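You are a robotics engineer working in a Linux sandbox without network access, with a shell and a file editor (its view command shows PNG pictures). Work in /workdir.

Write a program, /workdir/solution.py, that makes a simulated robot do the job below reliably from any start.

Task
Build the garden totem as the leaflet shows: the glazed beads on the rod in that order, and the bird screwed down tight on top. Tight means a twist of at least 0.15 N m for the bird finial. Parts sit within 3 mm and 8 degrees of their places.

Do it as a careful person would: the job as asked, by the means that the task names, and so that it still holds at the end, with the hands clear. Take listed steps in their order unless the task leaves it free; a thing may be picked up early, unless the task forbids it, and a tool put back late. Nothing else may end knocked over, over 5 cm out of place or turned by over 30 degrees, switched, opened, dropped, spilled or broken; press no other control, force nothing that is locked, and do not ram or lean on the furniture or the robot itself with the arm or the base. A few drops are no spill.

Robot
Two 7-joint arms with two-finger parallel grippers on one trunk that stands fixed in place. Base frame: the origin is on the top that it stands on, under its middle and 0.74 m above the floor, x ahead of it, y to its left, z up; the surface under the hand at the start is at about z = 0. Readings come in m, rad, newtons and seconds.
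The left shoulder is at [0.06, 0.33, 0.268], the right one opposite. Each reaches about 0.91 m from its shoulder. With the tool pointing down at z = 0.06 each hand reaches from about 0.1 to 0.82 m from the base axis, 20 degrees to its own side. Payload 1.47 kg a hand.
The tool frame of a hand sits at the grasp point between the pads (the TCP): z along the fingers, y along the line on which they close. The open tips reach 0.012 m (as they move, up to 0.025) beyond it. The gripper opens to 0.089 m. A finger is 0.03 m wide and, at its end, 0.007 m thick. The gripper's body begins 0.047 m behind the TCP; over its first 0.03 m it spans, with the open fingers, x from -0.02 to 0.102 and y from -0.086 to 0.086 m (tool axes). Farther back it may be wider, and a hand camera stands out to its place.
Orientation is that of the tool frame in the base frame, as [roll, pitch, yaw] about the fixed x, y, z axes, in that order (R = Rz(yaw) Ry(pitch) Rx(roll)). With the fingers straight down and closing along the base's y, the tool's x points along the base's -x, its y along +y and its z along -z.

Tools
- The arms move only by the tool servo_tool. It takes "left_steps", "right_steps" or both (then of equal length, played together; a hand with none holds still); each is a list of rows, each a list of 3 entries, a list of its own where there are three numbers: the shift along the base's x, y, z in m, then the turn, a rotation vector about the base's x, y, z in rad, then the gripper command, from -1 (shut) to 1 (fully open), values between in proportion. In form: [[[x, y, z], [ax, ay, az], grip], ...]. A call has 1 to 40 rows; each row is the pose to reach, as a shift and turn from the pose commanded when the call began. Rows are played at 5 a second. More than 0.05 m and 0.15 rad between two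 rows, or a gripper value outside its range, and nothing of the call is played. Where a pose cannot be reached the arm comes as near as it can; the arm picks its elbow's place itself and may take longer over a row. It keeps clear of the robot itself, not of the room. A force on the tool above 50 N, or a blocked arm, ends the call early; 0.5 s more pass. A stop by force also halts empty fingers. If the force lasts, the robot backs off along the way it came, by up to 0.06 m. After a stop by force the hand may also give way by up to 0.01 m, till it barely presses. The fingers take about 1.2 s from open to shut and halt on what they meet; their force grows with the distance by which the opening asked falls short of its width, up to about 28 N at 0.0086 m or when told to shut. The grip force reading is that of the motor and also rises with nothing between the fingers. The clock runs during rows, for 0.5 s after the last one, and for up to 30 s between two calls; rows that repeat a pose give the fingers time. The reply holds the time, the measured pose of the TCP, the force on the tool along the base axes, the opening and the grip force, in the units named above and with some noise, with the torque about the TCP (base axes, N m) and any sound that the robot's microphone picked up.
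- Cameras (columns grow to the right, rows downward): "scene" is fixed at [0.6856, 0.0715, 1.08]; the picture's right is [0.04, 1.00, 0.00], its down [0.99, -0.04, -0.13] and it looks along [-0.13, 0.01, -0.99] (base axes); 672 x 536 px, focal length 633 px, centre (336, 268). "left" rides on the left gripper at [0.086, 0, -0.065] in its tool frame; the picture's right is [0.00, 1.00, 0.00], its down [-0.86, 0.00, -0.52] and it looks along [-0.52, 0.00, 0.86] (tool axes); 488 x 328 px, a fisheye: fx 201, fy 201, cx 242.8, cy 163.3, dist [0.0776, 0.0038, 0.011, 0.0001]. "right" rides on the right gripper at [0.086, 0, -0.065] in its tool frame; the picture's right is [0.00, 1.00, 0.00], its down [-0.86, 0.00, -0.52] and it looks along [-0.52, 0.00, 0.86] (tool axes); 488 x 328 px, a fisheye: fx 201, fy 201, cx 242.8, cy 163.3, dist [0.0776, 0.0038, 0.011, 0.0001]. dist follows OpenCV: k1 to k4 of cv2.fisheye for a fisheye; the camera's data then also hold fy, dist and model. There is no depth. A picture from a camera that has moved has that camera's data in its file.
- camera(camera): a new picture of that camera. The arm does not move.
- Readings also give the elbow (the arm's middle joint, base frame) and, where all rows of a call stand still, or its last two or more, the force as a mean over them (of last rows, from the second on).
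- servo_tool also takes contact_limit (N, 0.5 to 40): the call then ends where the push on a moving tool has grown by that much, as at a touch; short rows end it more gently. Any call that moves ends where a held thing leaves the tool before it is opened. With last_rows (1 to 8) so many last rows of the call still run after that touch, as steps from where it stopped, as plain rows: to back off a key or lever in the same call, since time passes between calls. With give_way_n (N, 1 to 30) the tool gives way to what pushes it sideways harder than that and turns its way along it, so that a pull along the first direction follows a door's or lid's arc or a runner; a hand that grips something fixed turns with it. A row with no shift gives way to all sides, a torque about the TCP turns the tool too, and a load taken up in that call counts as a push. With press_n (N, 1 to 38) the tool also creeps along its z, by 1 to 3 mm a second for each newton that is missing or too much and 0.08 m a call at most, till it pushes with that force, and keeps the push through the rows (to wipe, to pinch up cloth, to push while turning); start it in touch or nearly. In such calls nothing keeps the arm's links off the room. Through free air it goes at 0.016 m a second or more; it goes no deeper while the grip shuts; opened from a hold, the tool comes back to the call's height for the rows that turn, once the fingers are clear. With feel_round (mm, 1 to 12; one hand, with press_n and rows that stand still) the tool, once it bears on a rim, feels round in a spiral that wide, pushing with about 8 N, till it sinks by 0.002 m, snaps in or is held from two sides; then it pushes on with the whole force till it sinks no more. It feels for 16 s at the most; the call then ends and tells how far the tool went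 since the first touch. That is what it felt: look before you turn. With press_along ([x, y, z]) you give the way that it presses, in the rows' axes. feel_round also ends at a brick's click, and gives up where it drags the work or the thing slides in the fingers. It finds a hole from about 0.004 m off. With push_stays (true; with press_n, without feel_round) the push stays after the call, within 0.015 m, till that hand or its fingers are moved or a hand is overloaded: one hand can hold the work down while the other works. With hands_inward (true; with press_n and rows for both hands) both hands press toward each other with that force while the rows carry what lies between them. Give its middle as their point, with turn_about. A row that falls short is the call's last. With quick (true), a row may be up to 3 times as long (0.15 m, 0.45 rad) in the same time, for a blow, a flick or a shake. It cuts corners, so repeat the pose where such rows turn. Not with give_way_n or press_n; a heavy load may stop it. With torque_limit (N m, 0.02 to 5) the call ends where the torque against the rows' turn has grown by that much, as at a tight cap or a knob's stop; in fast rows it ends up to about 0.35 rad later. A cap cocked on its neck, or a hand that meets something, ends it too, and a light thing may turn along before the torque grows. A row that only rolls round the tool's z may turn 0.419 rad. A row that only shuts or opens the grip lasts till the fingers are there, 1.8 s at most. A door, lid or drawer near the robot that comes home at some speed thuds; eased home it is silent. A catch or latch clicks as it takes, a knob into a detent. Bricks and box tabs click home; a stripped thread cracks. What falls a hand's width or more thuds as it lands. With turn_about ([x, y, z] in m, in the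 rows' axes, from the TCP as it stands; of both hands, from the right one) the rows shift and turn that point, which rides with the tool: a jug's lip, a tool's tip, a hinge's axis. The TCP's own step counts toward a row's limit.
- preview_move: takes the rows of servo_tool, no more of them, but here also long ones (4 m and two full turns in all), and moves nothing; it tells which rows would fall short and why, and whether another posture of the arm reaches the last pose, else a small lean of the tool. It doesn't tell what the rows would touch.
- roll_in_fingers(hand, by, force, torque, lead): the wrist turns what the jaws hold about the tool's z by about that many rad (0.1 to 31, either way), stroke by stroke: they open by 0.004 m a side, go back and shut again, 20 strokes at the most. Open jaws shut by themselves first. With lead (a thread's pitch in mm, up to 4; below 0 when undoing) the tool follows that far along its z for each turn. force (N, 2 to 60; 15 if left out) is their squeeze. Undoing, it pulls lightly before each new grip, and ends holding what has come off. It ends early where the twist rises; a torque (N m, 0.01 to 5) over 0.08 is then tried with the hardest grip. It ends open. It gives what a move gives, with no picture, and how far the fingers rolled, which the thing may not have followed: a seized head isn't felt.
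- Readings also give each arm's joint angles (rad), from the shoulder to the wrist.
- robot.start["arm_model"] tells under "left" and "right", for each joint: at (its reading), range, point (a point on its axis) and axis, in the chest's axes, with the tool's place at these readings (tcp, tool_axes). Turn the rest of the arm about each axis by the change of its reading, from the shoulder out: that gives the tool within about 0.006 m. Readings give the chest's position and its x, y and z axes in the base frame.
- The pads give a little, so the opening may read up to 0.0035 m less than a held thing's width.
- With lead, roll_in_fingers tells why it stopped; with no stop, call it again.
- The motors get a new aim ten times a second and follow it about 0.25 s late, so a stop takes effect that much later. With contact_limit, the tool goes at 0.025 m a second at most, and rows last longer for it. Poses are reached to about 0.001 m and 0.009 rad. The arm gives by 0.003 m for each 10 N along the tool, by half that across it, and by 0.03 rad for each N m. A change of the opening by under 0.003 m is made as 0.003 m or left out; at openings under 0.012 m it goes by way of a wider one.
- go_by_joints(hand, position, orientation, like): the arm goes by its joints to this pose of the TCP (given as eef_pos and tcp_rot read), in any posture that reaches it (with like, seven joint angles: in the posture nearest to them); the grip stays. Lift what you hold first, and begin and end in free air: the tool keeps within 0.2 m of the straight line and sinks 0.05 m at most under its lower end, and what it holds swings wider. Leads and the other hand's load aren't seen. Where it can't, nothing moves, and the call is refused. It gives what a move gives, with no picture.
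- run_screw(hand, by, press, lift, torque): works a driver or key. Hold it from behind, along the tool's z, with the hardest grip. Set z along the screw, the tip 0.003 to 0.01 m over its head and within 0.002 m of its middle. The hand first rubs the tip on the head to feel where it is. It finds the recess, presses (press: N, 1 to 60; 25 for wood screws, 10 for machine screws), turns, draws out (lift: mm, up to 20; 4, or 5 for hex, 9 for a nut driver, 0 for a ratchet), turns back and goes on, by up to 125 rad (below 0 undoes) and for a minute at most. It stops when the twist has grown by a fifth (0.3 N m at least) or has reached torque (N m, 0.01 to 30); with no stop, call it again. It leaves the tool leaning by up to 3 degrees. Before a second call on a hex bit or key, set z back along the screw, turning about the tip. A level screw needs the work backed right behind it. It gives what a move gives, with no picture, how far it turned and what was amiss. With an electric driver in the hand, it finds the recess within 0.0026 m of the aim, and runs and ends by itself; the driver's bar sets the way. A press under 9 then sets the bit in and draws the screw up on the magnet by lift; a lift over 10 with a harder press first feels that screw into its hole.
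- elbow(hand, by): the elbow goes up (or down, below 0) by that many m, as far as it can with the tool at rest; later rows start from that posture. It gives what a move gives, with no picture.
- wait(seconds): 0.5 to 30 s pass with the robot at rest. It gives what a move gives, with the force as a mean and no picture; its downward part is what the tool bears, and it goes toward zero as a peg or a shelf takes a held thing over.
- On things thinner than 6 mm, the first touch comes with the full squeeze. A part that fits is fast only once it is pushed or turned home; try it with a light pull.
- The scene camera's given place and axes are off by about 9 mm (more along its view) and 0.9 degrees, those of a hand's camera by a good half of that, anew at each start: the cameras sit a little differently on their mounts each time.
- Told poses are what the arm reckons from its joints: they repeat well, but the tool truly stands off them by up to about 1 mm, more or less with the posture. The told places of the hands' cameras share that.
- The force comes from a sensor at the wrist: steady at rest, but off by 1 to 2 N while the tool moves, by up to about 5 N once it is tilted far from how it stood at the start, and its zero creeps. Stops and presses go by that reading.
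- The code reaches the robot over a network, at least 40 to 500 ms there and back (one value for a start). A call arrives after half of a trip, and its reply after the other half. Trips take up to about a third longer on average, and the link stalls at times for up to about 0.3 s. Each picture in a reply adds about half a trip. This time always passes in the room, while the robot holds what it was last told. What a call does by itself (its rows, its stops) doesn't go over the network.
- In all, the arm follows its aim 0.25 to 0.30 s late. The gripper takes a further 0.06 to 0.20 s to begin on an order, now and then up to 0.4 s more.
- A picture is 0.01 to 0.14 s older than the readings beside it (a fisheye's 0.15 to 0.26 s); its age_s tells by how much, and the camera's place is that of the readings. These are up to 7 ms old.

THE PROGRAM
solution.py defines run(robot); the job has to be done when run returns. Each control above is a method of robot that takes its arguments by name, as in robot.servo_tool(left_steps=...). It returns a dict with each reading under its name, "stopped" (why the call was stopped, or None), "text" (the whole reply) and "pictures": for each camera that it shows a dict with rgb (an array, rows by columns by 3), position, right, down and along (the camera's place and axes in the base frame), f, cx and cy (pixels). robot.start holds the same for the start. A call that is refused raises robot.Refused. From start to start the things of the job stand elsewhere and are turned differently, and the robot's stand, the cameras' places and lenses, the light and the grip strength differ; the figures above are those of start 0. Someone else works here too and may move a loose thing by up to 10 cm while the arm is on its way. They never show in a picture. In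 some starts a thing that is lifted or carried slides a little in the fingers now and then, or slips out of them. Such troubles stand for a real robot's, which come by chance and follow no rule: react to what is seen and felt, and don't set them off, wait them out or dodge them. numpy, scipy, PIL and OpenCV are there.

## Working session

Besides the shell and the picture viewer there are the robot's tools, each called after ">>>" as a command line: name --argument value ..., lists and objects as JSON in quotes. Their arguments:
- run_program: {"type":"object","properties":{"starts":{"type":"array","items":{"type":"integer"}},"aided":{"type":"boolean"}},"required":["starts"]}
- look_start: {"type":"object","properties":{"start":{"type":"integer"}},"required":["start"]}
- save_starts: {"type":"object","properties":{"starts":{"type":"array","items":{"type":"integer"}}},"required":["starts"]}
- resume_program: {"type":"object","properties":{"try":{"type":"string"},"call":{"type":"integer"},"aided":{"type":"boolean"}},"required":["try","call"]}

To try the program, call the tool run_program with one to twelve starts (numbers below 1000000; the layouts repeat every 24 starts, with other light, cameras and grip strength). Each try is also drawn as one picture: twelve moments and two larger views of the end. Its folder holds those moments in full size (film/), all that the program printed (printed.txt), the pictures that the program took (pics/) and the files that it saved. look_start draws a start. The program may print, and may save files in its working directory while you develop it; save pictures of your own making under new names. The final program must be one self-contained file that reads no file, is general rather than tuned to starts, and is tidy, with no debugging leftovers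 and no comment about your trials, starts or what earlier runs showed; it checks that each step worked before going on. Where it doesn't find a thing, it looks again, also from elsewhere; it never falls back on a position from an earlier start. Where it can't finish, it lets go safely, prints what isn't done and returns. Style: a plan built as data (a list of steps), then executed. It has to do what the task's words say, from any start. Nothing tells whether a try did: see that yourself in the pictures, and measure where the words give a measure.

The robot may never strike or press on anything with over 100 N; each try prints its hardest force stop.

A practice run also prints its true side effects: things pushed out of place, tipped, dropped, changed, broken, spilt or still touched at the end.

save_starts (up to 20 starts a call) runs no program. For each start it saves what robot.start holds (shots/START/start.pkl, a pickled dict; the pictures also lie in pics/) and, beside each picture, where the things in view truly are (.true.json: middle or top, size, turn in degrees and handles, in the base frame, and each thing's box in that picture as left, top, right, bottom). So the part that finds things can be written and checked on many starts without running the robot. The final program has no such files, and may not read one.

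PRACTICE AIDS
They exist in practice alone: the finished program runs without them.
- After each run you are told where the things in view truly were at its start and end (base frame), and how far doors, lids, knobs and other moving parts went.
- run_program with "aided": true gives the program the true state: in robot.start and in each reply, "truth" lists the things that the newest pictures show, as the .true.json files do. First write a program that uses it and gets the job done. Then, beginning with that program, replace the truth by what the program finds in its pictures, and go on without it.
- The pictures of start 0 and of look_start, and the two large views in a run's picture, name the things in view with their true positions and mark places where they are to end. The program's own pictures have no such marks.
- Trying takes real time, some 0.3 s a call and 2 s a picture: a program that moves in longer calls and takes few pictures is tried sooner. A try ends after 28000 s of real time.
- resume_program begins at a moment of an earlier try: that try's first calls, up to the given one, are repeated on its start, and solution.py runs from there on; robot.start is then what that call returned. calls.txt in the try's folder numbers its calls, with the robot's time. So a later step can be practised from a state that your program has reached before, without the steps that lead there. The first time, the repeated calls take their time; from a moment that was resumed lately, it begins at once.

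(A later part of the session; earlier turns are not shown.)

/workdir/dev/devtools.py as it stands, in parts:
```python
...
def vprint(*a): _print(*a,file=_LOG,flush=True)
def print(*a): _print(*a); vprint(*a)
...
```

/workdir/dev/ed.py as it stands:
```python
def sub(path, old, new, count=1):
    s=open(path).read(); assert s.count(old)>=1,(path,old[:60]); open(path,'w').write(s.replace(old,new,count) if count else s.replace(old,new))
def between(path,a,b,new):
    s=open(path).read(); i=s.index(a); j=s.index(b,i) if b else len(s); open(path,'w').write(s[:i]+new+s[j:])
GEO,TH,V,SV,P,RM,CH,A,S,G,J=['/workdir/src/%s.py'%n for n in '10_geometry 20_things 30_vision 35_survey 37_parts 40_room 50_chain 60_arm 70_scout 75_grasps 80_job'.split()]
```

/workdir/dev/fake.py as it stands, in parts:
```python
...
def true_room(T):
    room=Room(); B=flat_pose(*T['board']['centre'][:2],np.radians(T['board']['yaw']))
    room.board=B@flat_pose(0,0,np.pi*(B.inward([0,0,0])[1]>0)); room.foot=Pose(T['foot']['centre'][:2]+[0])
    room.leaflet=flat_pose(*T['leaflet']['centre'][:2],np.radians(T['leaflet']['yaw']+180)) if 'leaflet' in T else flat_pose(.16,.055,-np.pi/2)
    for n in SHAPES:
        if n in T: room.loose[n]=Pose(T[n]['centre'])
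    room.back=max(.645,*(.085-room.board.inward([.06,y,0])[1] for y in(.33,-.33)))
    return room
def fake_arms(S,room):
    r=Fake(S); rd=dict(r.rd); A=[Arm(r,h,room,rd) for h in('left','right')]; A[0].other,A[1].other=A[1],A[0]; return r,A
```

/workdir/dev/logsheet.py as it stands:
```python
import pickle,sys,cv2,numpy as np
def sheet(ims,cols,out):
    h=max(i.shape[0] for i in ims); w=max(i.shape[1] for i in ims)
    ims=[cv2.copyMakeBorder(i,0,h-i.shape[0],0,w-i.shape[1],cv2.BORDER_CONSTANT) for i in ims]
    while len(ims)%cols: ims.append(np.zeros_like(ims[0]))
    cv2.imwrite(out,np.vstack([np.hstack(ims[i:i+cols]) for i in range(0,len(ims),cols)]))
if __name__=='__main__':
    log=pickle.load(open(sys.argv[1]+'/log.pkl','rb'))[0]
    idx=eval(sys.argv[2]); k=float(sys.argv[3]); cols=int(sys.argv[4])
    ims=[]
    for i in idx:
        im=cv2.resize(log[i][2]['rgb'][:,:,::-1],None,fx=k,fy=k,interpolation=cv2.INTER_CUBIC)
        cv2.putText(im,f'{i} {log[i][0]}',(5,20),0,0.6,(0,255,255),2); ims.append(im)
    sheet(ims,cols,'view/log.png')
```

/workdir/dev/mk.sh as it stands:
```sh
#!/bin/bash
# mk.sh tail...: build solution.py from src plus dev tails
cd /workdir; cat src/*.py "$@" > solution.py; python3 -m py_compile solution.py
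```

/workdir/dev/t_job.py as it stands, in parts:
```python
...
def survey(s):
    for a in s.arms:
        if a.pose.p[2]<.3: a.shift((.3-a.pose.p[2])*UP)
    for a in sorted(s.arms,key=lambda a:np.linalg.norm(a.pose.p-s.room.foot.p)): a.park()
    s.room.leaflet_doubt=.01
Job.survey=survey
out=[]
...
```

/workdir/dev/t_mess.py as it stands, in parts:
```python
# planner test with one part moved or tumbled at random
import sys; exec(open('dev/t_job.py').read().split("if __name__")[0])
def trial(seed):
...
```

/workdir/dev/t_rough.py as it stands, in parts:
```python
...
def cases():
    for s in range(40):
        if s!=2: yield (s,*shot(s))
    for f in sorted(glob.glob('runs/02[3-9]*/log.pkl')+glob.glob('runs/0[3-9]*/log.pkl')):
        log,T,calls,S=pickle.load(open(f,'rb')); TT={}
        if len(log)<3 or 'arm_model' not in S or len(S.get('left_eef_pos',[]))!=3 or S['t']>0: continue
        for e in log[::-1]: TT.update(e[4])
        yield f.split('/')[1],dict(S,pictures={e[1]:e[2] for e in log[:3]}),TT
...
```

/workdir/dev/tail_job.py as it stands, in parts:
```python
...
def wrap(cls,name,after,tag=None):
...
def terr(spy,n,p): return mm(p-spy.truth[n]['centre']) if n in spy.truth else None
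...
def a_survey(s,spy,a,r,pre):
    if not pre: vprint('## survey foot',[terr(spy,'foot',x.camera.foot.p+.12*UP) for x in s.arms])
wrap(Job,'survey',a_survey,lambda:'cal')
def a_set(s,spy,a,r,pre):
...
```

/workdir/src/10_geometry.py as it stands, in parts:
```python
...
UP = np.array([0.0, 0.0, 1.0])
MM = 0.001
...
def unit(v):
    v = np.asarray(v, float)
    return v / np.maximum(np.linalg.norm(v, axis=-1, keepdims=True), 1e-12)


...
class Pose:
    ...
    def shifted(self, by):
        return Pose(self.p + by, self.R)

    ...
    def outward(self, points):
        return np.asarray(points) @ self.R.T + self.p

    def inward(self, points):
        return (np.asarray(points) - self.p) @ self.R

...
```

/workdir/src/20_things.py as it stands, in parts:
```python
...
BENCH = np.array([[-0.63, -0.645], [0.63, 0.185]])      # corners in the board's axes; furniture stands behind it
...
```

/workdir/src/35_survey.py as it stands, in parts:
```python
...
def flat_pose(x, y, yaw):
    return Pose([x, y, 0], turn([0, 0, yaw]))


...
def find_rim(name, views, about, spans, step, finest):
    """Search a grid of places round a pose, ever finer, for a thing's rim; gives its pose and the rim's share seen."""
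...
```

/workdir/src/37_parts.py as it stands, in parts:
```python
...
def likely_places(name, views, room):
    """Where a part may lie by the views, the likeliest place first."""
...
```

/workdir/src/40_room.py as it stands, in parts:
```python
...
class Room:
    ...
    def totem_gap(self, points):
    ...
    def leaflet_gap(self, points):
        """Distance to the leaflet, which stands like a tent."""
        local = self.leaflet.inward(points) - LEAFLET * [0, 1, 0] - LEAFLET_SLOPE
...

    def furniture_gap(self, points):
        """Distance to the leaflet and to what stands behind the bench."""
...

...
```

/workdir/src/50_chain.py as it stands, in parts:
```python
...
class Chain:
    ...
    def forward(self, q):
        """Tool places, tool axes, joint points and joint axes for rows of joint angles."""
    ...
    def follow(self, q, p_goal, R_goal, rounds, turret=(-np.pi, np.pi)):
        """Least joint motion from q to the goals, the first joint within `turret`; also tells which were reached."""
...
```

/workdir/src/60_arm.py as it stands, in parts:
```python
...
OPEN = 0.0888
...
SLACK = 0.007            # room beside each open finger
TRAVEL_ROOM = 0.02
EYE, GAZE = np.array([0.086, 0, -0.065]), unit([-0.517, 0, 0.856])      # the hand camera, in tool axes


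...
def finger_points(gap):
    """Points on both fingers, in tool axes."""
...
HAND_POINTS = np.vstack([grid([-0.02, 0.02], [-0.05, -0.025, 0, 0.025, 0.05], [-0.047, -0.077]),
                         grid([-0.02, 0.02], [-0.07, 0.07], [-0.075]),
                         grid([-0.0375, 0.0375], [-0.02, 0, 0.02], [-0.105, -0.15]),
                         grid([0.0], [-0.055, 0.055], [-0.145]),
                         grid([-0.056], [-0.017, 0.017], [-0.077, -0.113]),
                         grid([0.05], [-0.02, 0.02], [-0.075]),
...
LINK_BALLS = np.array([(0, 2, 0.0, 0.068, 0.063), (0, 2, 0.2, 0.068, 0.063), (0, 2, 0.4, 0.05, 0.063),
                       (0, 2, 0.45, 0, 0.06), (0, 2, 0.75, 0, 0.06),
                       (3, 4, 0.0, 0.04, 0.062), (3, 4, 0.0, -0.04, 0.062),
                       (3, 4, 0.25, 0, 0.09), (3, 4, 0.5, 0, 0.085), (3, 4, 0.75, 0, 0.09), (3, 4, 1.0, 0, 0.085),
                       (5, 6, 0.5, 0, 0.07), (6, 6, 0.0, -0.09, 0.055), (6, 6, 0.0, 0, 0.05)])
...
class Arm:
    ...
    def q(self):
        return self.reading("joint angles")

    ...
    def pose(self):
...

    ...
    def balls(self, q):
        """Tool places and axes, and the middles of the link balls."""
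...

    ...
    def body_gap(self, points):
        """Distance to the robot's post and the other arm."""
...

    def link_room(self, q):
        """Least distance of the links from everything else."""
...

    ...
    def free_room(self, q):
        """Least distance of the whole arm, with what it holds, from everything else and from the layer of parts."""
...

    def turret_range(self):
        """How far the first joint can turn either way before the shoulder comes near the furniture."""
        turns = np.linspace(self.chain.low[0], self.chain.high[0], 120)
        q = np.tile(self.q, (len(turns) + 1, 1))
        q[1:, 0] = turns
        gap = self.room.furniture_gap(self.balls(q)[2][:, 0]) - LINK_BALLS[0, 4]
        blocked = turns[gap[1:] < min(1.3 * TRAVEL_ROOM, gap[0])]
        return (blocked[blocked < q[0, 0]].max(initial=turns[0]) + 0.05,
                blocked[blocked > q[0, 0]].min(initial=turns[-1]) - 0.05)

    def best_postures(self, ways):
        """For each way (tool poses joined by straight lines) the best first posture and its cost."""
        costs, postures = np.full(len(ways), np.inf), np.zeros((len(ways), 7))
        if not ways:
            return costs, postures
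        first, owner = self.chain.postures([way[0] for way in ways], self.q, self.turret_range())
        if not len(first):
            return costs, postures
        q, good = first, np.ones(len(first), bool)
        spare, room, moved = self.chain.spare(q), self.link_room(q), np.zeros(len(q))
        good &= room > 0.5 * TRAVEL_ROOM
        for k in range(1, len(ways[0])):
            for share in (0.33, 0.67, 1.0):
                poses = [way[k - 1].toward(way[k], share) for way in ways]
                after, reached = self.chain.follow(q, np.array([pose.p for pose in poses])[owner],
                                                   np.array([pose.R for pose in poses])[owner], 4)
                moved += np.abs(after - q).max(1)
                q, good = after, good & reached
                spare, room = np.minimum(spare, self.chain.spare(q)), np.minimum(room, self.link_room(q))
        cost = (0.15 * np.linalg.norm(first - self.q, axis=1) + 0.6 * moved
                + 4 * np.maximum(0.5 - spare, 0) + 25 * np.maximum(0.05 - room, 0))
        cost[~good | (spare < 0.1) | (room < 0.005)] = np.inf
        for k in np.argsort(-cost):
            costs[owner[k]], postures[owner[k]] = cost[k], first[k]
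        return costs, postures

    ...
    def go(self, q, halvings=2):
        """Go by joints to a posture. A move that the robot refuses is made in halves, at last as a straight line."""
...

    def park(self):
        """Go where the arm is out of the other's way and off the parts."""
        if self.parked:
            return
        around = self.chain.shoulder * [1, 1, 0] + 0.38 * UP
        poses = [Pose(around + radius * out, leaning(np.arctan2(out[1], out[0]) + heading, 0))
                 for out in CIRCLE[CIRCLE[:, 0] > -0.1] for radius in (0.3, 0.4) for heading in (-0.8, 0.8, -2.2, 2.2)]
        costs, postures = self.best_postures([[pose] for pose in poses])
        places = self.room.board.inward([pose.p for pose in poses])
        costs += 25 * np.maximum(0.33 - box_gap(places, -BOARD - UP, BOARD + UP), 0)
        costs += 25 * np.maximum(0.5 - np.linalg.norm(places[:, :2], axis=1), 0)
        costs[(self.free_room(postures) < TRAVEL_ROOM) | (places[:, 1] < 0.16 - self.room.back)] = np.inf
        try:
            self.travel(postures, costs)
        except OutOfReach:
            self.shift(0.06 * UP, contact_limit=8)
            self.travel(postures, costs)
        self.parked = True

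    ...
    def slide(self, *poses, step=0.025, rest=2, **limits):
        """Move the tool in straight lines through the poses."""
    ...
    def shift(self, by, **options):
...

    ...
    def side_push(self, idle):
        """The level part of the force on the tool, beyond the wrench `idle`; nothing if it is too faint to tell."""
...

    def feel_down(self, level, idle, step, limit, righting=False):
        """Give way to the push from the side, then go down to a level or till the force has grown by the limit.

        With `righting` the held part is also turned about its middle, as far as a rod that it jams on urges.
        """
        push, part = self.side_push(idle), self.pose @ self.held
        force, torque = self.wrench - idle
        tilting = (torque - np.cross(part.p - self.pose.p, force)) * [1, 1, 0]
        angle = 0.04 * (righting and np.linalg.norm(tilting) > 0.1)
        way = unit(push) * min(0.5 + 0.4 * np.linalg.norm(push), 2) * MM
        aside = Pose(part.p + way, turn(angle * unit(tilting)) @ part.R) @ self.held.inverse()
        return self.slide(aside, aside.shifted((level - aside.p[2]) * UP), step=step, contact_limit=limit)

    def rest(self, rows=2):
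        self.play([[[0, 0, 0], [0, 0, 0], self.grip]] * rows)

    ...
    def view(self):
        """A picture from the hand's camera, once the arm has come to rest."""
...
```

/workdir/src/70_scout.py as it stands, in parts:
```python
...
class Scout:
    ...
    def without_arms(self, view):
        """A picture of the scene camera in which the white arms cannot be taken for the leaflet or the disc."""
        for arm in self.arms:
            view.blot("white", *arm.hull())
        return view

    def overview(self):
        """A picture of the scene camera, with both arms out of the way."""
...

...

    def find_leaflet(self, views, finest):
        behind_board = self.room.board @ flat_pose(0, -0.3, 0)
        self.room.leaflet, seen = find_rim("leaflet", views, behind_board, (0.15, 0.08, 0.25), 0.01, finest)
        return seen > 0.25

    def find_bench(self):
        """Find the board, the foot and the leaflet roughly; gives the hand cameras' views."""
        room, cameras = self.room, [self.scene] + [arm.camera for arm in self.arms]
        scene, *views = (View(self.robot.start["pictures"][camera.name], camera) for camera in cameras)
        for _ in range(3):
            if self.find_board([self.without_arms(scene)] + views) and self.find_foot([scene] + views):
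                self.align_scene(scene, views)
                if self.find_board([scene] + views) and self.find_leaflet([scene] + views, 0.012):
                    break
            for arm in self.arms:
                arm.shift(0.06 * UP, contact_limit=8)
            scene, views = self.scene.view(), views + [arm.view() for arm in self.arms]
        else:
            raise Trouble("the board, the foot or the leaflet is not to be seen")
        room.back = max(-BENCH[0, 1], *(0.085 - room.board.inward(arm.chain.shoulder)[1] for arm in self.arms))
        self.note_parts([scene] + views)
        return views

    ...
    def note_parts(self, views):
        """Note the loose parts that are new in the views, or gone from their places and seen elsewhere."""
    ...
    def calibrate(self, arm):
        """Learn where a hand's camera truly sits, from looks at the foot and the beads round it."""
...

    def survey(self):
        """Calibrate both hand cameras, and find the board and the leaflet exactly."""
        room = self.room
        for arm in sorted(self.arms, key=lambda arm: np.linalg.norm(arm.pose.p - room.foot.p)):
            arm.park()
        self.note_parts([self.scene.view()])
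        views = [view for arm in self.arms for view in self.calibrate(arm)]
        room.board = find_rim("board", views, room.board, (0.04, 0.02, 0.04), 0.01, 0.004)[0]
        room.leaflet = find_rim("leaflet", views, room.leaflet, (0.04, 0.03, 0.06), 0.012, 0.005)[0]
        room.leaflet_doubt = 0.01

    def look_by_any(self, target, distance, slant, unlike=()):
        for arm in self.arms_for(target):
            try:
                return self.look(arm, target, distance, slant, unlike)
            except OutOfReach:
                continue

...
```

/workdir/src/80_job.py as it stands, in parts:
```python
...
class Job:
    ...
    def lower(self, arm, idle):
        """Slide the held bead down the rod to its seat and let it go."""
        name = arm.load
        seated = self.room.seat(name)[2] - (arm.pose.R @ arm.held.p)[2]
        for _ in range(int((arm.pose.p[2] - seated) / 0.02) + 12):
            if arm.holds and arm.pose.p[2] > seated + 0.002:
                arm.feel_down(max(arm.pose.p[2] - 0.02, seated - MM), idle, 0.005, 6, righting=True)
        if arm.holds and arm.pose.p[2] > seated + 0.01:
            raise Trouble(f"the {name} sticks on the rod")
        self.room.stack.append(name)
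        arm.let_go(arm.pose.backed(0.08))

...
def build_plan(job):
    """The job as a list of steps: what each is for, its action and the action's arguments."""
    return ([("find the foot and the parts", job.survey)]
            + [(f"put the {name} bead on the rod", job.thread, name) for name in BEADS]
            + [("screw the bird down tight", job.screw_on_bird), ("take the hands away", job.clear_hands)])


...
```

```bash
cd /workdir && python - <<'E'
exec(open('dev/ed.py').read())
between(A,'    def feel_down(self','    def rest(self','''    def feel_down(self, level, idle, step, limit):
        """Give way to the push from the side, then go down to a level or till the force has grown by the limit."""
        push = self.side_push(idle)
        aside = self.pose.shifted(unit(push) * min(0.5 + 0.4 * np.linalg.norm(push), 2) * MM)
        return self.slide(aside, aside.shifted((level - aside.p[2]) * UP), step=step, contact_limit=limit)

''')
sub(J,', 0.005, 6, righting=True)',', 0.005, 6)')
E
grep -n "wrench\|idle" src/*.py; cat dev/fake.py
cat > /tmp/t3.py <<'E'
import sys; exec(open('dev/lib.py').read()); exec(open('dev/fake.py').read())
exec(open('dev/t_rough.py').read().split('from multiprocessing import Pool')[1].split('def one')[0])
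for tag,S,T in cases():
    if 'leaflet' not in T or 'board' not in T: continue
    true=true_room(T); r,A=fake_arms(S,true); true.leaflet_doubt=0
    true.back=max(-BENCH[0, 1], *(0.085 - true.board.inward(a.chain.shoulder)[1] for a in A))
    o=''
    for a in A:
        pts=a.pose.outward(np.vstack([HAND_POINTS,finger_points(OPEN)]))
        wall=(true.board.inward(pts)[:,1]+true.back).min(); lf=true.leaflet_gap(pts).min()
        b=a.balls(a.q[None])[2][0]; lw=(true.board.inward(b)[:,1]+true.back-LINK_BALLS[:,4]); ll=true.leaflet_gap(b)-LINK_BALLS[:,4]
        fr=a.free_room(a.q[None])[0]
        if fr<.04 or a.pose.p[2]<.29: o+=f' | {a.name} z {a.pose.p[2]:.2f} free {fr*1e3:.0f} wall {wall*1e3:.0f} lf {lf*1e3:.0f} tot {true.totem_gap(pts).min()*1e3:.0f} Lwall {lw.min()*1e3:.0f}@{lw.argmin()} Llf {ll.min()*1e3:.0f}@{ll.argmin()} body {(a.body_gap(b)-LINK_BALLS[:,4]).min()*1e3:.0f} J1 {a.q[0]:.2f}'
    if o: print(tag,o)
E
OMP_NUM_THREADS=1 python /tmp/t3.py
```

```text
src/60_arm.py:82:    def wrench(self):
src/60_arm.py:336:    def side_push(self, idle):
src/60_arm.py:337:        """The level part of the force on the tool, beyond the wrench `idle`; nothing if it is too faint to tell."""
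src/60_arm.py:338:        push = (self.wrench - idle)[0] * [1, 1, 0]
src/60_arm.py:341:    def feel_down(self, level, idle, step, limit):
src/60_arm.py:343:        push = self.side_push(idle)
src/80_job.py:129:        """Get the rod at least `depth` deep into the held part's hole; gives the wrench in free air.
src/80_job.py:139:        idle = arm.wrench
src/80_job.py:142:            if arm.feel_down(expected - 0.008, idle, MM, 3):
src/80_job.py:152:                arm.feel_down(top - depth - 0.003, idle, MM, 3)
src/80_job.py:155:                    return idle
src/80_job.py:156:                if arm.pose.p[2] > top - 1.5 * MM and not arm.side_push(idle).any():
src/80_job.py:160:    def lower(self, arm, idle):
src/80_job.py:166:                arm.feel_down(max(arm.pose.p[2] - 0.02, seated - MM), idle, 0.005, 6)
src/80_job.py:231:        idle, twist = arm.wrench, 0.0
src/80_job.py:235:            twist = max(twist, (arm.wrench - idle)[1, 2])
src/80_job.py:262:            idle = self.set_on_rod(arm, 0.0032)
src/80_job.py:264:                arm.feel_down(arm.pose.p[2] - 0.003, idle, MM, 6)
# a kinematic stand-in for the robot: checks planning without the simulator
class Fake:
    class Refused(Exception): pass
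    def __init__(s,S):
        s.start=S; s.rd={k:v for k,v in S.items() if k not in('pictures',)}; s.n=0; s.ch={h:Chain(S['arm_model'][h],np.array(S['chest position'])) for h in('left','right')}; s.legs=0
    def setq(s,h,q):
        p,R,_,_=s.ch[h].forward(np.array(q)[None]); s.rd[h+'_joint angles']=list(q); s.rd[h+'_eef_pos']=p[0]; s.rd[h+'_tcp_rot']=roll_pitch_yaw(R[0])
    def go_by_joints(s,hand,position,orientation,like):
        s.setq(hand,like); s.legs+=1; return dict(s.rd,stopped=None)
    def servo_tool(s,**k):
        h='left' if 'left_steps' in k else 'right'; q=np.array(s.rd[h+'_joint angles'])[None]; p,R,_,_=s.ch[h].forward(q)
        assert len(k[h+'_steps'])<=40
        for d,r,g in k[h+'_steps']: q,ok=s.ch[h].follow(q,p+d,turn(r)@R,6)
        s.setq(h,q[0]); s.rd[h+'_finger_gap']=(g+1)/2*OPEN; return dict(s.rd,stopped=None)
def true_room(T):
    room=Room(); B=flat_pose(*T['board']['centre'][:2],np.radians(T['board']['yaw']))
    room.board=B@flat_pose(0,0,np.pi*(B.inward([0,0,0])[1]>0)); room.foot=Pose(T['foot']['centre'][:2]+[0])
    room.leaflet=flat_pose(*T['leaflet']['centre'][:2],np.radians(T['leaflet']['yaw']+180)) if 'leaflet' in T else flat_pose(.16,.055,-np.pi/2)
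    for n in SHAPES:
        if n in T: room.loose[n]=Pose(T[n]['centre'])
    room.back=max(.645,*(.085-room.board.inward([.06,y,0])[1] for y in(.33,-.33)))
    return room
def fake_arms(S,room):
    r=Fake(S); rd=dict(r.rd); A=[Arm(r,h,room,rd) for h in('left','right')]; A[0].other,A[1].other=A[1],A[0]; return r,A
1  | right z 0.29 free 53 wall 508 lf 231 tot 89 Lwall 120@1 Llf 53@0 body 159 J1 1.15
3  | left z 0.27 free 114 wall 807 lf 499 tot 222 Lwall 600@5 Llf 437@0 body 94 J1 -1.11
5  | right z 0.26 free 88 wall 487 lf 193 tot 125 Lwall 111@1 Llf 88@0 body 162 J1 1.20
7  | left z 0.28 free 12 wall 483 lf 295 tot 317 Lwall 120@4 Llf 12@0 body 122 J1 -0.08 | right z 0.28 free 42 wall 529 lf 228 tot 43 Lwall 152@0 Llf 59@0 body 124 J1 0.53
8  | left z 0.37 free 6 wall 332 lf 142 tot 231 Lwall 6@6 Llf 193@0 body 90 J1 0.77
12  | right z 0.30 free 3 wall 284 lf 77 tot 268 Lwall 3@6 Llf 175@13 body 135 J1 0.73
13  | right z 0.28 free 68 wall 382 lf 134 tot 123 Lwall 68@3 Llf 149@1 body 122 J1 0.41
14  | left z 0.28 free 35 wall 328 lf 90 tot 170 Lwall 35@6 Llf 154@0 body 118 J1 0.57
15  | right z 0.29 free 69 wall 387 lf 142 tot 120 Lwall 69@3 Llf 202@8 body 122 J1 0.46
16  | right z 0.29 free 112 wall 490 lf 200 tot 132 Lwall 115@1 Llf 112@0 body 177 J1 1.42
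17  | left z 0.36 free 35 wall 429 lf 202 tot 275 Lwall 79@5 Llf 35@0 body 133 J1 0.64
18  | right z 0.22 free 44 wall 732 lf 421 tot 388 Lwall 231@0 Llf 44@0 body 154 J1 -0.70
20  | left z 0.28 free 97 wall 803 lf 461 tot 198 Lwall 562@5 Llf 318@0 body 77 J1 -1.07 | right z 0.29 free 36 wall 346 lf 70 tot 180 Lwall 36@3 Llf 163@13 body 125 J1 0.53
24  | left z 0.28 free 65 wall 473 lf 205 tot 183 Lwall 111@1 Llf 65@0 body 171 J1 1.34 | right z 0.28 free 111 wall 501 lf 259 tot 305 Lwall 111@1 Llf 116@0 body 172 J1 1.34
27  | right z 0.30 free 26 wall 319 lf 100 tot 240 Lwall 26@6 Llf 191@13 body 122 J1 0.65
28  | left z 0.28 free 103 wall 465 lf 215 tot 243 Lwall 106@2 Llf 103@0 body 149 J1 0.99
31  | left z 0.31 free 10 wall 441 lf 275 tot 323 Lwall 84@6 Llf 10@0 body 119 J1 -0.13
34  | right z 0.22 free 44 wall 732 lf 401 tot 388 Lwall 148@0 Llf 44@1 body 116 J1 0.61
35  | left z 0.27 free 94 wall 514 lf 212 tot 160 Lwall 112@1 Llf 94@0 body 161 J1 1.18
36  | right z 0.32 free 28 wall 322 lf 119 tot 242 Lwall 28@6 Llf 213@13 body 121 J1 0.65
37  | right z 0.26 free 60 wall 366 lf 111 tot 127 Lwall 60@3 Llf 168@1 body 126 J1 0.52
38  | right z 0.28 free 38 wall 713 lf 417 tot 119 Lwall 537@5 Llf 380@0 body 18 J1 -0.96
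39  | right z 0.27 free 58 wall 351 lf 111 tot 166 Lwall 58@3 Llf 192@13 body 126 J1 0.51
024_start37  | right z 0.26 free 60 wall 366 lf 111 tot 127 Lwall 60@3 Llf 168@1 body 126 J1 0.52
024_start62  | right z 0.32 free 40 wall 732 lf 456 tot 155 Lwall 538@5 Llf 381@0 body 20 J1 -0.99
024_start96  | right z 0.22 free 47 wall 732 lf 410 tot 349 Lwall 146@0 Llf 47@1 body 116 J1 0.64
025_start122  | right z 0.26 free 59 wall 358 lf 97 tot 157 Lwall 59@3 Llf 179@13 body 126 J1 0.52
025_start132  | left z 0.26 free 156 wall 711 lf 419 tot 178 Lwall 670@0 Llf 480@0 body 150 J1 0.99 | right z 0.34 free 14 wall 297 lf 110 tot 270 Lwall 14@6 Llf 218@13 body 128 J1 0.65
025_start137  | left z 0.29 free 20 wall 587 lf 332 tot 365 Lwall 158@1 Llf 20@0 body 127 J1 0.41
025_start138  | left z 0.29 free 41 wall 455 lf 213 tot 224 Lwall 97@4 Llf 41@0 body 146 J1 0.92 | right z 0.29 free 102 wall 501 lf 273 tot 353 Lwall 110@1 Llf 102@0 body 161 J1 1.19
025_start141  | left z 0.29 free -7 wall 558 lf 309 tot 274 Lwall 162@4 Llf -7@0 body 125 J1 -0.07
025_start142  | right z 0.32 free 40 wall 529 lf 268 tot 87 Lwall 154@0 Llf 40@0 body 125 J1 0.50
026_start144  | left z 0.36 free 34 wall 421 lf 210 tot 246 Lwall 80@5 Llf 34@0 body 140 J1 0.80 | right z 0.22 free 39 wall 732 lf 410 tot 350 Lwall 231@0 Llf 39@0 body 154 J1 -0.70
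026_start147  | right z 0.30 free 29 wall 325 lf 104 tot 235 Lwall 29@6 Llf 193@13 body 121 J1 0.65
026_start149  | right z 0.28 free 102 wall 472 lf 186 tot 122 Lwall 114@1 Llf 102@0 body 180 J1 1.46
026_start152  | left z 0.31 free 26 wall 314 lf 92 tot 194 Lwall 26@6 Llf 179@0 body 121 J1 0.57 | right z 0.32 free 18 wall 706 lf 434 tot 146 Lwall 518@5 Llf 372@0 body -2 J1 -0.90
026_start154  | right z 0.22 free 121 wall 616 lf 307 tot 347 Lwall 121@0 Llf 138@0 body 204 J1 1.82
026_start164  | right z 0.32 free 37 wall 351 lf 92 tot 186 Lwall 37@3 Llf 193@13 body 123 J1 0.55
028_start141  | left z 0.29 free -7 wall 558 lf 309 tot 274 Lwall 162@4 Llf -7@0 body 125 J1 -0.07
028_start172  | left z 0.27 free 109 wall 463 lf 208 tot 237 Lwall 109@1 Llf 117@0 body 162 J1 1.20
028_start186  | right z 0.22 free 121 wall 616 lf 328 tot 347 Lwall 121@0 Llf 140@0 body 205 J1 1.83
028_start187  | left z 0.29 free 64 wall 767 lf 470 tot 223 Lwall 560@5 Llf 424@0 body 44 J1 -0.97 | right z 0.43 free -54 wall -54 lf 227 tot 608 Lwall -30@12 Llf 219@0 body 47 J1 -0.87
028_start190  | left z 0.29 free 0 wall 505 lf 300 tot 293 Lwall 128@4 Llf 0@0 body 123 J1 -0.06 | right z 0.33 free 35 wall 529 lf 273 tot 108 Lwall 158@0 Llf 35@0 body 125 J1 0.43
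029_start141  | left z 0.29 free -7 wall 558 lf 309 tot 274 Lwall 162@4 Llf -7@0 body 125 J1 -0.07
```

```bash
cd /workdir && head -24 runs/028_start141/log.txt | cut -c1-260; echo; cat runs/029_start141/printed.txt | head -12; grep -n "leant" runs/028_start190/log.txt | cut -c1-330 | head -5; cat dev/t_moved.py; OMP_NUM_THREADS=1 python dev/t_sh.py | grep "|"
```

```text
   [0] pic 0 scene 
   [0] pic 1 right 
   [0] pic 2 left 
>> cal t=0 call 0
   [1] servo l t=2.1 p=[0.4908, 0.421, 0.3003] F=[-0.2, 0.0, 0.0] T=[-0.01, -0.03, -0.01] gap=0.0888 g=0.0   
   [2] go_by r t=4.9 p=[0.3438, -0.6125, 0.3802] F=[-0.2, -0.2, 0.2] T=[0.02, -0.03, 0.0] gap=0.0888 g=0.1 [ 0.48 -0.52 -0.93  1.84 -0.41  1.62 -1.96] dq=0.01 
   [3] go_by l t=7.9 p=[0.3296, 0.6302, 0.4205] F=[-0.6, -0.6, -0.2] T=[0.08, -0.08, 0.04] gap=0.0888 g=0.0 [ 0.68  0.31 -1.98  1.57  0.56  1.93  2.23] dq=0.05 the left upper arm leant on something, up to 10 N
   [4] go_by l t=9.9 p=[0.1646, 0.7163, 0.3802] F=[0.1, -0.3, 0.0] T=[0.05, 0.01, 0.0] gap=0.0888 g=0.1 [ 0.6   0.5  -2.23  1.84  0.39  1.61  1.98] dq=0.06 
   [5] pic 3 scene cal
   [6] go_by l t=13.4 p=[0.5175, 0.1646, 0.3501] F=[0.3, 0.4, 0.0] T=[-0.06, 0.03, 0.01] gap=0.0888 g=0.1 [ 1.2   0.14 -0.85  1.57 -0.04  1.54  2.19] dq=0.03 
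   [7] go_by l t=14.8 p=[0.4688, 0.1754, 0.2822] F=[0.1, 0.3, -0.2] T=[-0.04, 0.02, 0.0] gap=0.0888 g=0.1 [ 1.21 -0.2  -0.79  2.03 -0.14  1.25  1.66] dq=0.02 
   [8] servo l t=16.6 p=[0.4688, 0.1742, 0.282] F=[-0.2, 0.0, 0.0] T=[0.0, -0.02, -0.01] gap=0.0888 g=0.1   
   [9] pic 4 left cal
   [10] go_by l t=18.6 p=[0.5025, 0.0438, 0.3206] F=[0.2, 0.0, 0.1] T=[0.01, 0.02, -0.01] gap=0.0888 g=0.1 [ 0.93  0.28 -0.58  1.47  0.4   1.57  0.84] dq=0.04 
   [11] go_by l t=20.8 p=[0.4806, 0.0294, 0.1658] F=[0.0, 0.5, 0.4] T=[-0.07, -0.01, 0.01] gap=0.0888 g=0.1 [ 1.15  0.5  -0.64  1.63  0.23  1.37 -0.32] dq=0.05 
   [12] servo l t=21.8 p=[0.4806, 0.0291, 0.1663] F=[0.3, 0.3, 0.3] T=[-0.04, 0.03, 0.01] gap=0.0888 g=0.0   
   [13] pic 5 left cal
   [14] go_by l t=24.4 p=[0.3299, -0.0361, 0.3608] F=[-0.1, -0.2, 0.1] T=[0.03, -0.01, 0.0] gap=0.0888 g=0.1 [ 1.43 -0.11 -0.42  1.78 -0.13  1.44 -1.59] dq=0.02 
   [15] go_by l t=25.5 p=[0.3064, 0.0294, 0.3331] F=[0.1, -0.2, 0.1] T=[0.03, 0.0, 0.0] gap=0.0888 g=0.0 [ 1.5  -0.37 -0.5   2.06 -0.18  1.4  -1.7 ] dq=0.06 
   [16] servo l t=26.5 p=[0.3067, 0.029, 0.3335] F=[0.0, -0.2, 0.0] T=[0.04, -0.01, 0.0] gap=0.0888 g=0.0   
   [17] pic 6 left cal
   [18] go_by l t=28.6 p=[0.3941, -0.0057, 0.1248] F=[0.1, 0.1, -0.4] T=[0.01, 0.0, 0.02] gap=0.0888 g=0.2 [ 1.06  0.4  -0.05  1.86 -0.48  1.3  -0.72] dq=0.03 
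   [19] servo l t=29.7 p=[0.3942, -0.0059, 0.1253] F=[-0.2, 0.4, -0.2] T=[-0.05, -0.03, -0.03] gap=0.0888 g=0.1   
   [20] pic 7 left cal

start [-0.07 -0.13 -0.13  2.   -0.02  1.26  2.95] [0.181, 0.033, 0.133] 91.0 0 False
lift [-0.07 -0.13 -0.13  1.98 -0.02  1.3   2.95] [0.181, 0.033, 0.133] 91.0 0 False
0.1 [-0.12 -0.08 -0.2   1.93  0.05  1.36  2.87] [0.181, 0.033, 0.133] 91.0 0 False
0.2 [-0.17 -0.04 -0.26  1.89  0.1   1.42  2.79] [0.181, 0.033, 0.133] 91.0 0 False
0.3 [-0.22  0.   -0.31  1.85  0.16  1.49  2.73] [0.186, 0.0, 0.133] 92.0 0 True
0.45 [ 0.23  0.07 -0.93  1.79  0.24  1.59  2.62] [0.186, 0.0, 0.133] 92.0 0 False
0.6 [ 0.36  0.12 -1.21  1.73  0.32  1.67  2.53] [0.186, 0.0, 0.133] 92.0 0 False
0.8 [ 0.52  0.23 -1.61  1.65  0.45  1.81  2.37] [0.186, 0.0, 0.133] 92.0 0 False
1 [ 0.64  0.34 -1.97  1.57  0.59  1.94  2.21] [0.186, 0.0, 0.133] 92.0 0 False
372:   [292] servo l t=595.3 p=[0.6103, 0.0519, 0.0335] F=[0.0, 0.2, 0.1] T=[-0.03, -0.01, 0.01] gap=0.0493 g=0.1   the left upper arm leant on something, up to 12 N
373:   [293] servo l t=597.3 p=[0.6102, 0.0522, 0.0336] F=[0.1, 0.1, 0.4] T=[-0.05, -0.02, 0.01] gap=0.0365 g=27.5   the left upper arm leant on something, up to 11 N
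375:   [294] servo l t=601.5 p=[0.61, 0.0519, 0.1085] F=[-0.1, 0.0, -0.5] T=[-0.02, -0.03, 0.0] gap=0.0365 g=27.5   the left upper arm leant on something, up to 10 N
import sys,pickle,glob,numpy as np
for f in sorted(glob.glob(f'runs/{sys.argv[1]}*/log.pkl')):
    log,T,calls,S=pickle.load(open(f,'rb')); out=f.split('/')[1]
    for n in('leaflet','foot','lozenge','board'):
        a=next(e[4][n] for e in log if n in e[4]); b=T[n]
        d=np.linalg.norm(np.subtract(a['centre'],b['centre']))*1e3; y=(b['yaw']-a['yaw']+180)%360-180
        if d>0.5 or abs(y)>0.5: out+=f' | {n} {d:.0f} mm {y:.0f} deg'
    print(out)
1 err [ 3.33 -4.35] 0.3 | right J1 1.15 g0 53 min -38 at -0.45 range 1.15..3.00 in range 55
4 err [0.52 1.57] 0.4 | right J1 0.96 g0 43 min -43 at -0.50 range 1.00..3.00 in range 45
5 err [5.7  0.04] 0.4 | left J1 0.85 g0 68 min 9 at -0.35 range 0.49..3.00 in range 45 | right J1 1.20 g0 88 min -5 at -0.50 range 0.59..3.00 in range 51
6 err [-12.5    0.14] -0.8 | left J1 0.65 g0 60 min 5 at -0.50 range 0.49..3.00 in range 50 | right J1 1.12 g0 74 min -3 at -0.35 range 0.59..3.00 in range 39
7 err [-2.65 -5.79] -0.2 | left J1 -0.08 g0 12 min -3 at -0.60 range -0.08..3.00 in range 14 | right J1 0.53 g0 59 min 16 at -0.45 range 0.38..3.00 in range 50
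10 err [-3.3   3.03] 0.0 | left J1 1.45 g0 77 min -25 at -0.40 range 0.90..3.00 in range 46
11 err [ 0.31 -2.04] -1.1 | left J1 1.27 g0 99 min -4 at -0.65 range 0.38..3.00 in range 46 | right J1 0.80 g0 73 min 18 at -0.35 range 0.49..3.00 in range 54
16 err [0.84 1.79] 0.8 | left J1 1.06 g0 97 min 8 at -0.60 range 0.28..3.00 in range 48 | right J1 1.42 g0 112 min 11 at -0.50 range 0.33..3.00 in range 45
17 err [-0.11 -2.35] 1.2 | left J1 0.64 g0 35 min -28 at -0.55 range 0.64..3.00 in range 36
18 err [-2.13 -0.99] -0.3 | left J1 1.03 g0 47 min -39 at -0.50 range 1.05..3.00 in range 51
21 err [-7.04  2.6 ] -0.4 | left J1 1.22 g0 73 min -26 at -0.55 range 0.74..3.00 in range 46
22 err [ 4.71 -1.84] 0.5 | left J1 1.16 g0 77 min -11 at -0.45 range 0.69..3.00 in range 49 | right J1 0.77 g0 57 min 8 at -0.30 range 0.69..3.00 in range 53
23 err [-4.49  3.74] -0.0 | left J1 0.92 g0 77 min 20 at -0.25 range 0.49..3.00 in range 49 | right J1 1.04 g0 65 min -21 at -0.50 range 0.69..3.00 in range 44
24 err [6.79 6.66] 0.0 | left J1 1.34 g0 65 min -36 at -0.45 range 0.85..3.00 in range 37
25 err [-8.83 10.  ] 0.1 | right J1 0.96 g0 42 min -37 at -0.45 range 0.85..3.00 in range 35
28 err [-8.47 -0.06] 0.9 | right J1 0.97 g0 44 min -43 at -0.50 range 0.95..3.00 in range 42
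29 err [5.41 6.19] 0.2 | left J1 0.70 g0 58 min 9 at -0.35 range 0.43..3.00 in range 41 | right J1 1.40 g0 99 min -5 at -0.50 range 0.49..3.00 in range 44
30 err [-12.01  -2.57] -0.9 | left J1 0.63 g0 59 min 6 at -0.50 range 0.54..3.00 in range 54 | right J1 1.03 g0 68 min -4 at -0.35 range 0.64..3.00 in range 42
31 err [-0.62  1.8 ] 0.5 | left J1 -0.13 g0 10 min -3 at -0.60 range -0.08..3.00 in range 14 | right J1 0.84 g0 80 min 16 at -0.45 range 0.33..3.00 in range 47
34 err [-6.39 -3.14] -0.2 | left J1 1.12 g0 59 min -25 at -0.40 range 1.00..3.00 in range 52
35 err [0.6  0.76] -0.6 | left J1 1.18 g0 94 min -4 at -0.65 range 0.38..3.00 in range 46 | right J1 0.80 g0 74 min 18 at -0.35 range 0.43..3.00 in range 50
024_start103 err [-6.51  1.9 ] 0.4 | left J1 0.68 g0 62 min -3 at -0.60 range 0.49..3.00 in range 50 | right J1 0.28 g0 43 min 16 at -0.45 range 0.23..3.00 in range 41
024_start40 err [1.93 3.51] 0.9 | left J1 1.06 g0 97 min 8 at -0.60 range 0.28..3.00 in range 48 | right J1 1.44 g0 113 min 11 at -0.50 range 0.33..3.00 in range 45
024_start96 err [ 0.71 13.2 ] -0.0 | left J1 1.64 g0 78 min -36 at -0.45 range 0.79..3.00 in range 34
025_start124 err [-9.18  7.93] 0.8 | right J1 1.01 g0 45 min -43 at -0.50 range 0.79..3.00 in range 34
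025_start126 err [-3.65  3.1 ] -0.6 | left J1 1.27 g0 100 min 6 at -0.50 range 0.43..3.00 in range 47 | right J1 1.08 g0 71 min -4 at -0.35 range 0.69..3.00 in range 46
025_start131 err [-13.34  -0.31] -0.8 | left J1 1.33 g0 102 min -4 at -0.65 range 0.43..3.00 in range 49 | right J1 0.78 g0 72 min 17 at -0.35 range 0.23..3.00 in range 38
025_start137 err [-0.68  1.8 ] 0.6 | left J1 0.41 g0 20 min -28 at -0.55 range 0.43..3.00 in range 23
025_start138 err [6.97 5.57] 1.4 | left J1 0.92 g0 41 min -39 at -0.50 range 0.95..3.00 in range 42
025_start141 err [ 9.89 -1.41] -0.2 | left J1 -0.07 g0 -7 min -26 at -0.55 range -0.03..3.00 in range -3
025_start142 err [  3.65 -14.71] 1.8 | left J1 0.94 g0 64 min -11 at -0.45 range 0.90..3.00 in range 62 | right J1 0.50 g0 40 min 8 at -0.30 range 0.54..3.00 in range 43
026_start145 err [-0.29  0.6 ] -0.3 | right J1 0.99 g0 43 min -37 at -0.45 range 1.00..3.00 in range 44
026_start149 err [-5.01  0.81] 0.4 | left J1 0.70 g0 58 min 9 at -0.35 range 0.59..3.00 in range 51 | right J1 1.46 g0 102 min -5 at -0.50 range 0.49..3.00 in range 44
026_start151 err [ 4.82 -3.52] 1.1 | left J1 1.07 g0 86 min -3 at -0.60 range 0.54..3.00 in range 53 | right J1 0.78 g0 76 min 16 at -0.45 range 0.38..3.00 in range 50
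026_start154 err [ 0.98 -0.3 ] 0.5 | left J1 1.53 g0 81 min -25 at -0.40 range 0.95..3.00 in range 49
026_start160 err [-4.78  1.14] 0.6 | left J1 1.07 g0 98 min 8 at -0.60 range 0.33..3.00 in range 51 | right J1 1.45 g0 114 min 11 at -0.50 range 0.33..3.00 in range 45
026_start167 err [0.46 4.33] -0.7 | left J1 0.65 g0 59 min 20 at -0.25 range 0.38..3.00 in range 43 | right J1 0.92 g0 58 min -21 at -0.50 range 0.74..3.00 in range 47
028_start141 err [ 7.09 -0.47] -0.2 | left J1 -0.07 g0 -7 min -26 at -0.55 range -0.03..3.00 in range -3
028_start172 err [-3.02  2.9 ] 1.9 | right J1 0.97 g0 43 min -43 at -0.50 range 0.85..3.00 in range 37
028_start174 err [-4.36 -3.9 ] 0.6 | left J1 1.47 g0 110 min 6 at -0.50 range 0.54..3.00 in range 54 | right J1 0.83 g0 54 min -4 at -0.35 range 0.69..3.00 in range 46
028_start179 err [-0.8   3.74] -0.2 | left J1 1.41 g0 106 min -4 at -0.65 range 0.38..3.00 in range 46 | right J1 0.80 g0 74 min 18 at -0.35 range 0.38..3.00 in range 47
028_start185 err [3.45 4.32] -0.6 | left J1 1.25 g0 71 min -28 at -0.55 range 0.74..3.00 in range 42
028_start186 err [ 1.77 -5.54] 0.2 | left J1 0.95 g0 42 min -40 at -0.50 range 1.00..3.00 in range 45
028_start190 err [-0.77  3.94] 2.2 | left J1 -0.06 g0 0 min -11 at -0.45 range -0.03..3.00 in range 3 | right J1 0.43 g0 35 min 8 at -0.30 range 0.43..3.00 in range 36
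029_start141 err [ 7.09 -0.47] -0.2 | left J1 -0.07 g0 -7 min -26 at -0.55 range -0.03..3.00 in range -3
```

```bash
cd /workdir && python - <<'E'
exec(open('dev/ed.py').read())
between(A,'    def turret_range(self)','    def best_postures','''    def turret_range(self):
        """The nearest span of the first joint in which the shoulder stays off the furniture."""
        turns = np.linspace(self.chain.low[0], self.chain.high[0], 120)
        q = np.c_[turns, np.tile(self.q[1:], (len(turns), 1))]
        gap = self.room.furniture_gap(self.balls(q)[2][:, 0]) - LINK_BALLS[0, 4]
        free = gap >= min(1.3 * TRAVEL_ROOM, gap.max() - 0.015)
        nearest, blocked = turns[free][np.argmin(np.abs(turns[free] - self.q[0]))], turns[~free]
        return (blocked[blocked < nearest].max(initial=turns[0]) + 0.05,
                blocked[blocked > nearest].min(initial=turns[-1]) - 0.05)

''')
sub(A,'''    def park(self):''','''    def get_clear(self):
        """Draw the hand straight away from what stands behind the bench, and swing the shoulder off the furniture."""
        board = self.room.board
        wanting = BACK_ROOM - self.room.back - board.inward(self.pose.p)[1]
        if wanting > 0:
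            self.shift(wanting * board.R[:, 1], contact_limit=8)
        low, high = self.turret_range()
        if not low - 0.25 < self.q[0] < high + 0.25:
            ends = self.q[None]
            q, reached = self.chain.follow(ends, *self.chain.forward(ends)[:2], 20, (low + 0.2, high - 0.2))
            if reached[0] and self.link_room(q)[0] > self.link_room(ends)[0]:
                self.go(q[0])

    def park(self):''')
sub(A,'places[:, 1] < 0.16 - self.room.back','places[:, 1] < BACK_ROOM - self.room.back')
sub(A,'''TRAVEL_ROOM = 0.02
''','''TRAVEL_ROOM = 0.02
BACK_ROOM = 0.16         # from a resting hand to what stands behind the bench
''')
sub(A,'(room < 0.005)] = np.inf','(room < 0.5 * TRAVEL_ROOM)] = np.inf')
sub(A,'''        good &= room > 0.5 * TRAVEL_ROOM
''','')
between(S,'    def find_leaflet(self','    def find_bench','''    def find_leaflet(self, views, finest):
        behind_board = self.room.board @ flat_pose(0, -0.3, 0)
        leaflet, seen = find_rim("leaflet", views, behind_board, (0.15, 0.08, 0.25), 0.01, finest)
        if seen > 0.25:
            self.room.leaflet = leaflet
        return seen > 0.25

''')
between(S,'    def survey(self)','    def look_by_any','''    def survey(self):
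        """Find the things roughly, calibrate both hand cameras, and find the board and the leaflet exactly."""
        room, first_views = self.room, self.find_bench()
        for arm in self.arms:
            arm.get_clear()
        scene = self.overview()
        self.find_leaflet([scene] + first_views, 0.012)
        self.note_parts([scene])
        views = [view for arm in self.arms for view in self.calibrate(arm)]
        room.board = find_rim("board", views, room.board, (0.04, 0.02, 0.04), 0.01, 0.004)[0]
        if self.find_leaflet(views + first_views, 0.005):
            room.leaflet_doubt = 0.01

''')
sub(S,'''        for arm in self.arms:
            arm.park()
        yield from likely_places(name, [self.scene.view()], room)[:2]''','''        yield from likely_places(name, [self.overview()], room)[:2]''')
sub(J,'''    def survey(self):
        self.scout.find_bench()
        self.scout.survey()

''','')
sub(J,'job.survey)]','job.scout.survey)]')
sub('dev/tail_job.py',"wrap(Job,'survey',a_survey","wrap(Scout,'survey',a_survey")
sub('dev/tail_job.py',"    if not pre: vprint('## survey foot',[terr(spy,'foot',x.camera.foot.p+.12*UP) for x in s.arms])","    if not pre: vprint('## survey foot',[terr(spy,'foot',x.camera.foot.p+.12*UP) for x in s.arms],'leaflet',terr(spy,'leaflet',s.room.leaflet.p+.133*UP))")
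sub('dev/t_job.py','''    for a in s.arms:
        if a.pose.p[2]<.3: a.shift((.3-a.pose.p[2])*UP)
''','''    for a in s.arms: a.get_clear()
''')
sub('dev/t_job.py','Job.survey=survey','Scout.survey=survey')
E
cat > /tmp/t4.py <<'E'
import sys; exec(open('dev/lib.py').read()); exec(open('dev/fake.py').read())
exec(open('dev/t_rough.py').read().split('from multiprocessing import Pool')[1].split('def one')[0])
for tag,S,T in cases():
    if 'leaflet' not in T or 'board' not in T: continue
    true=true_room(T); r,A=fake_arms(S,true)
    for a in A:
        q0=a.q; p0=a.pose.p; rg=a.turret_range(); f0=a.free_room(q0[None])[0]; a.get_clear()
        if np.abs(a.q-q0).max()>0 or not rg[0]-.25<q0[0]<rg[1]+.25:
            qs=q0+np.linspace(0,1,8)[:,None]*(a.q-q0)
            print(tag,a.name,np.round(rg,2),q0,a.q,(a.pose.p-p0),(a.free_room(qs)*1e3).round())
        elif rg[1]-rg[0]<2: print(tag,a.name,'narrow',np.round(rg,2),q0[0])
E
OMP_NUM_THREADS=1 python /tmp/t4.py
```

```text
1 right narrow [1.05 3.  ] 1.152
4 right narrow [1.05 3.  ] 0.962
7 left [0.49 3.  ] [-0.08 -0.33 -0.27  2.21 -0.09  1.25  2.84] [ 0.69 -0.54 -0.88  2.19 -0.42  1.34  3.13] [-0.  0. -0.] [-8. -1.  6. 13. 20. 27. 35. 42.]
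18 left narrow [1.05 3.  ] 1.03
25 right narrow [1.05 3.  ] 0.965
28 right narrow [1.05 3.  ] 0.974
31 left [0.49 3.  ] [-0.13 -0.48 -0.22  2.25 -0.1   1.37  2.84] [ 0.69 -0.75 -0.78  2.22 -0.5   1.52  3.24] [-0. -0.  0.] [-10.  -3.   4.  11.  19.  27.  34.  42.]
025_start124 right narrow [1.05 3.  ] 1.007
025_start137 left [0.85 3.  ] [ 0.41 -0.04 -0.58  1.91 -0.03  1.27  2.98] [ 1.05 -0.1  -1.18  1.91 -0.1   1.28  3.04] [-0. -0. -0.] [-0.  6. 12. 18. 24. 29. 35. 40.]
025_start138 left narrow [1.05 3.  ] 0.92
025_start141 left [0.74 3.  ] [-0.07 -0.13 -0.13  2.   -0.02  1.26  2.95] [ 0.94 -0.27 -1.04  2.   -0.24  1.29  3.14] [-0.  0.  0.] [-27. -18.  -8.   1.  11.  21.  30.  38.]
026_start145 right narrow [1.05 3.  ] 0.988
028_start141 left [0.74 3.  ] [-0.07 -0.13 -0.13  2.   -0.02  1.26  2.95] [ 0.94 -0.27 -1.04  2.   -0.24  1.29  3.14] [-0.  0.  0.] [-27. -18.  -8.   1.  11.  21.  30.  38.]
028_start172 right narrow [1.05 3.  ] 0.969
028_start186 left narrow [1.05 3.  ] 0.951
028_start187 right [-1.87  1.87] [-0.87 -0.61  0.35  1.97  0.2   1.75  2.6 ] [-0.8  -0.75  0.53  1.97  0.36  1.83  2.84] [ 0.    0.14 -0.  ] [-53. -34. -15.   5.  24.  44.  41.  38.]
028_start190 left [0.69 3.  ] [-0.06 -0.29 -0.22  2.16 -0.06  1.26  2.9 ] [ 0.89 -0.56 -0.96  2.14 -0.46  1.37  3.25] [0. 0. 0.] [-20. -12.  -4.   5.  14.  23.  32.  41.]
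029_start141 left [0.74 3.  ] [-0.07 -0.13 -0.13  2.   -0.02  1.26  2.95] [ 0.94 -0.27 -1.04  2.   -0.24  1.29  3.14] [-0.  0.  0.] [-27. -18.  -8.   1.  11.  21.  30.  38.]
```

```bash
cd /workdir && cat > dev/exp_survey.py <<'E'
_bp=build_plan
def build_plan(job): p=_bp(job); return p[:1]+p[-1:]
E
dev/mk.sh dev/devtools.py dev/tail_job.py dev/exp_survey.py && echo ok
```

```text
ok
```

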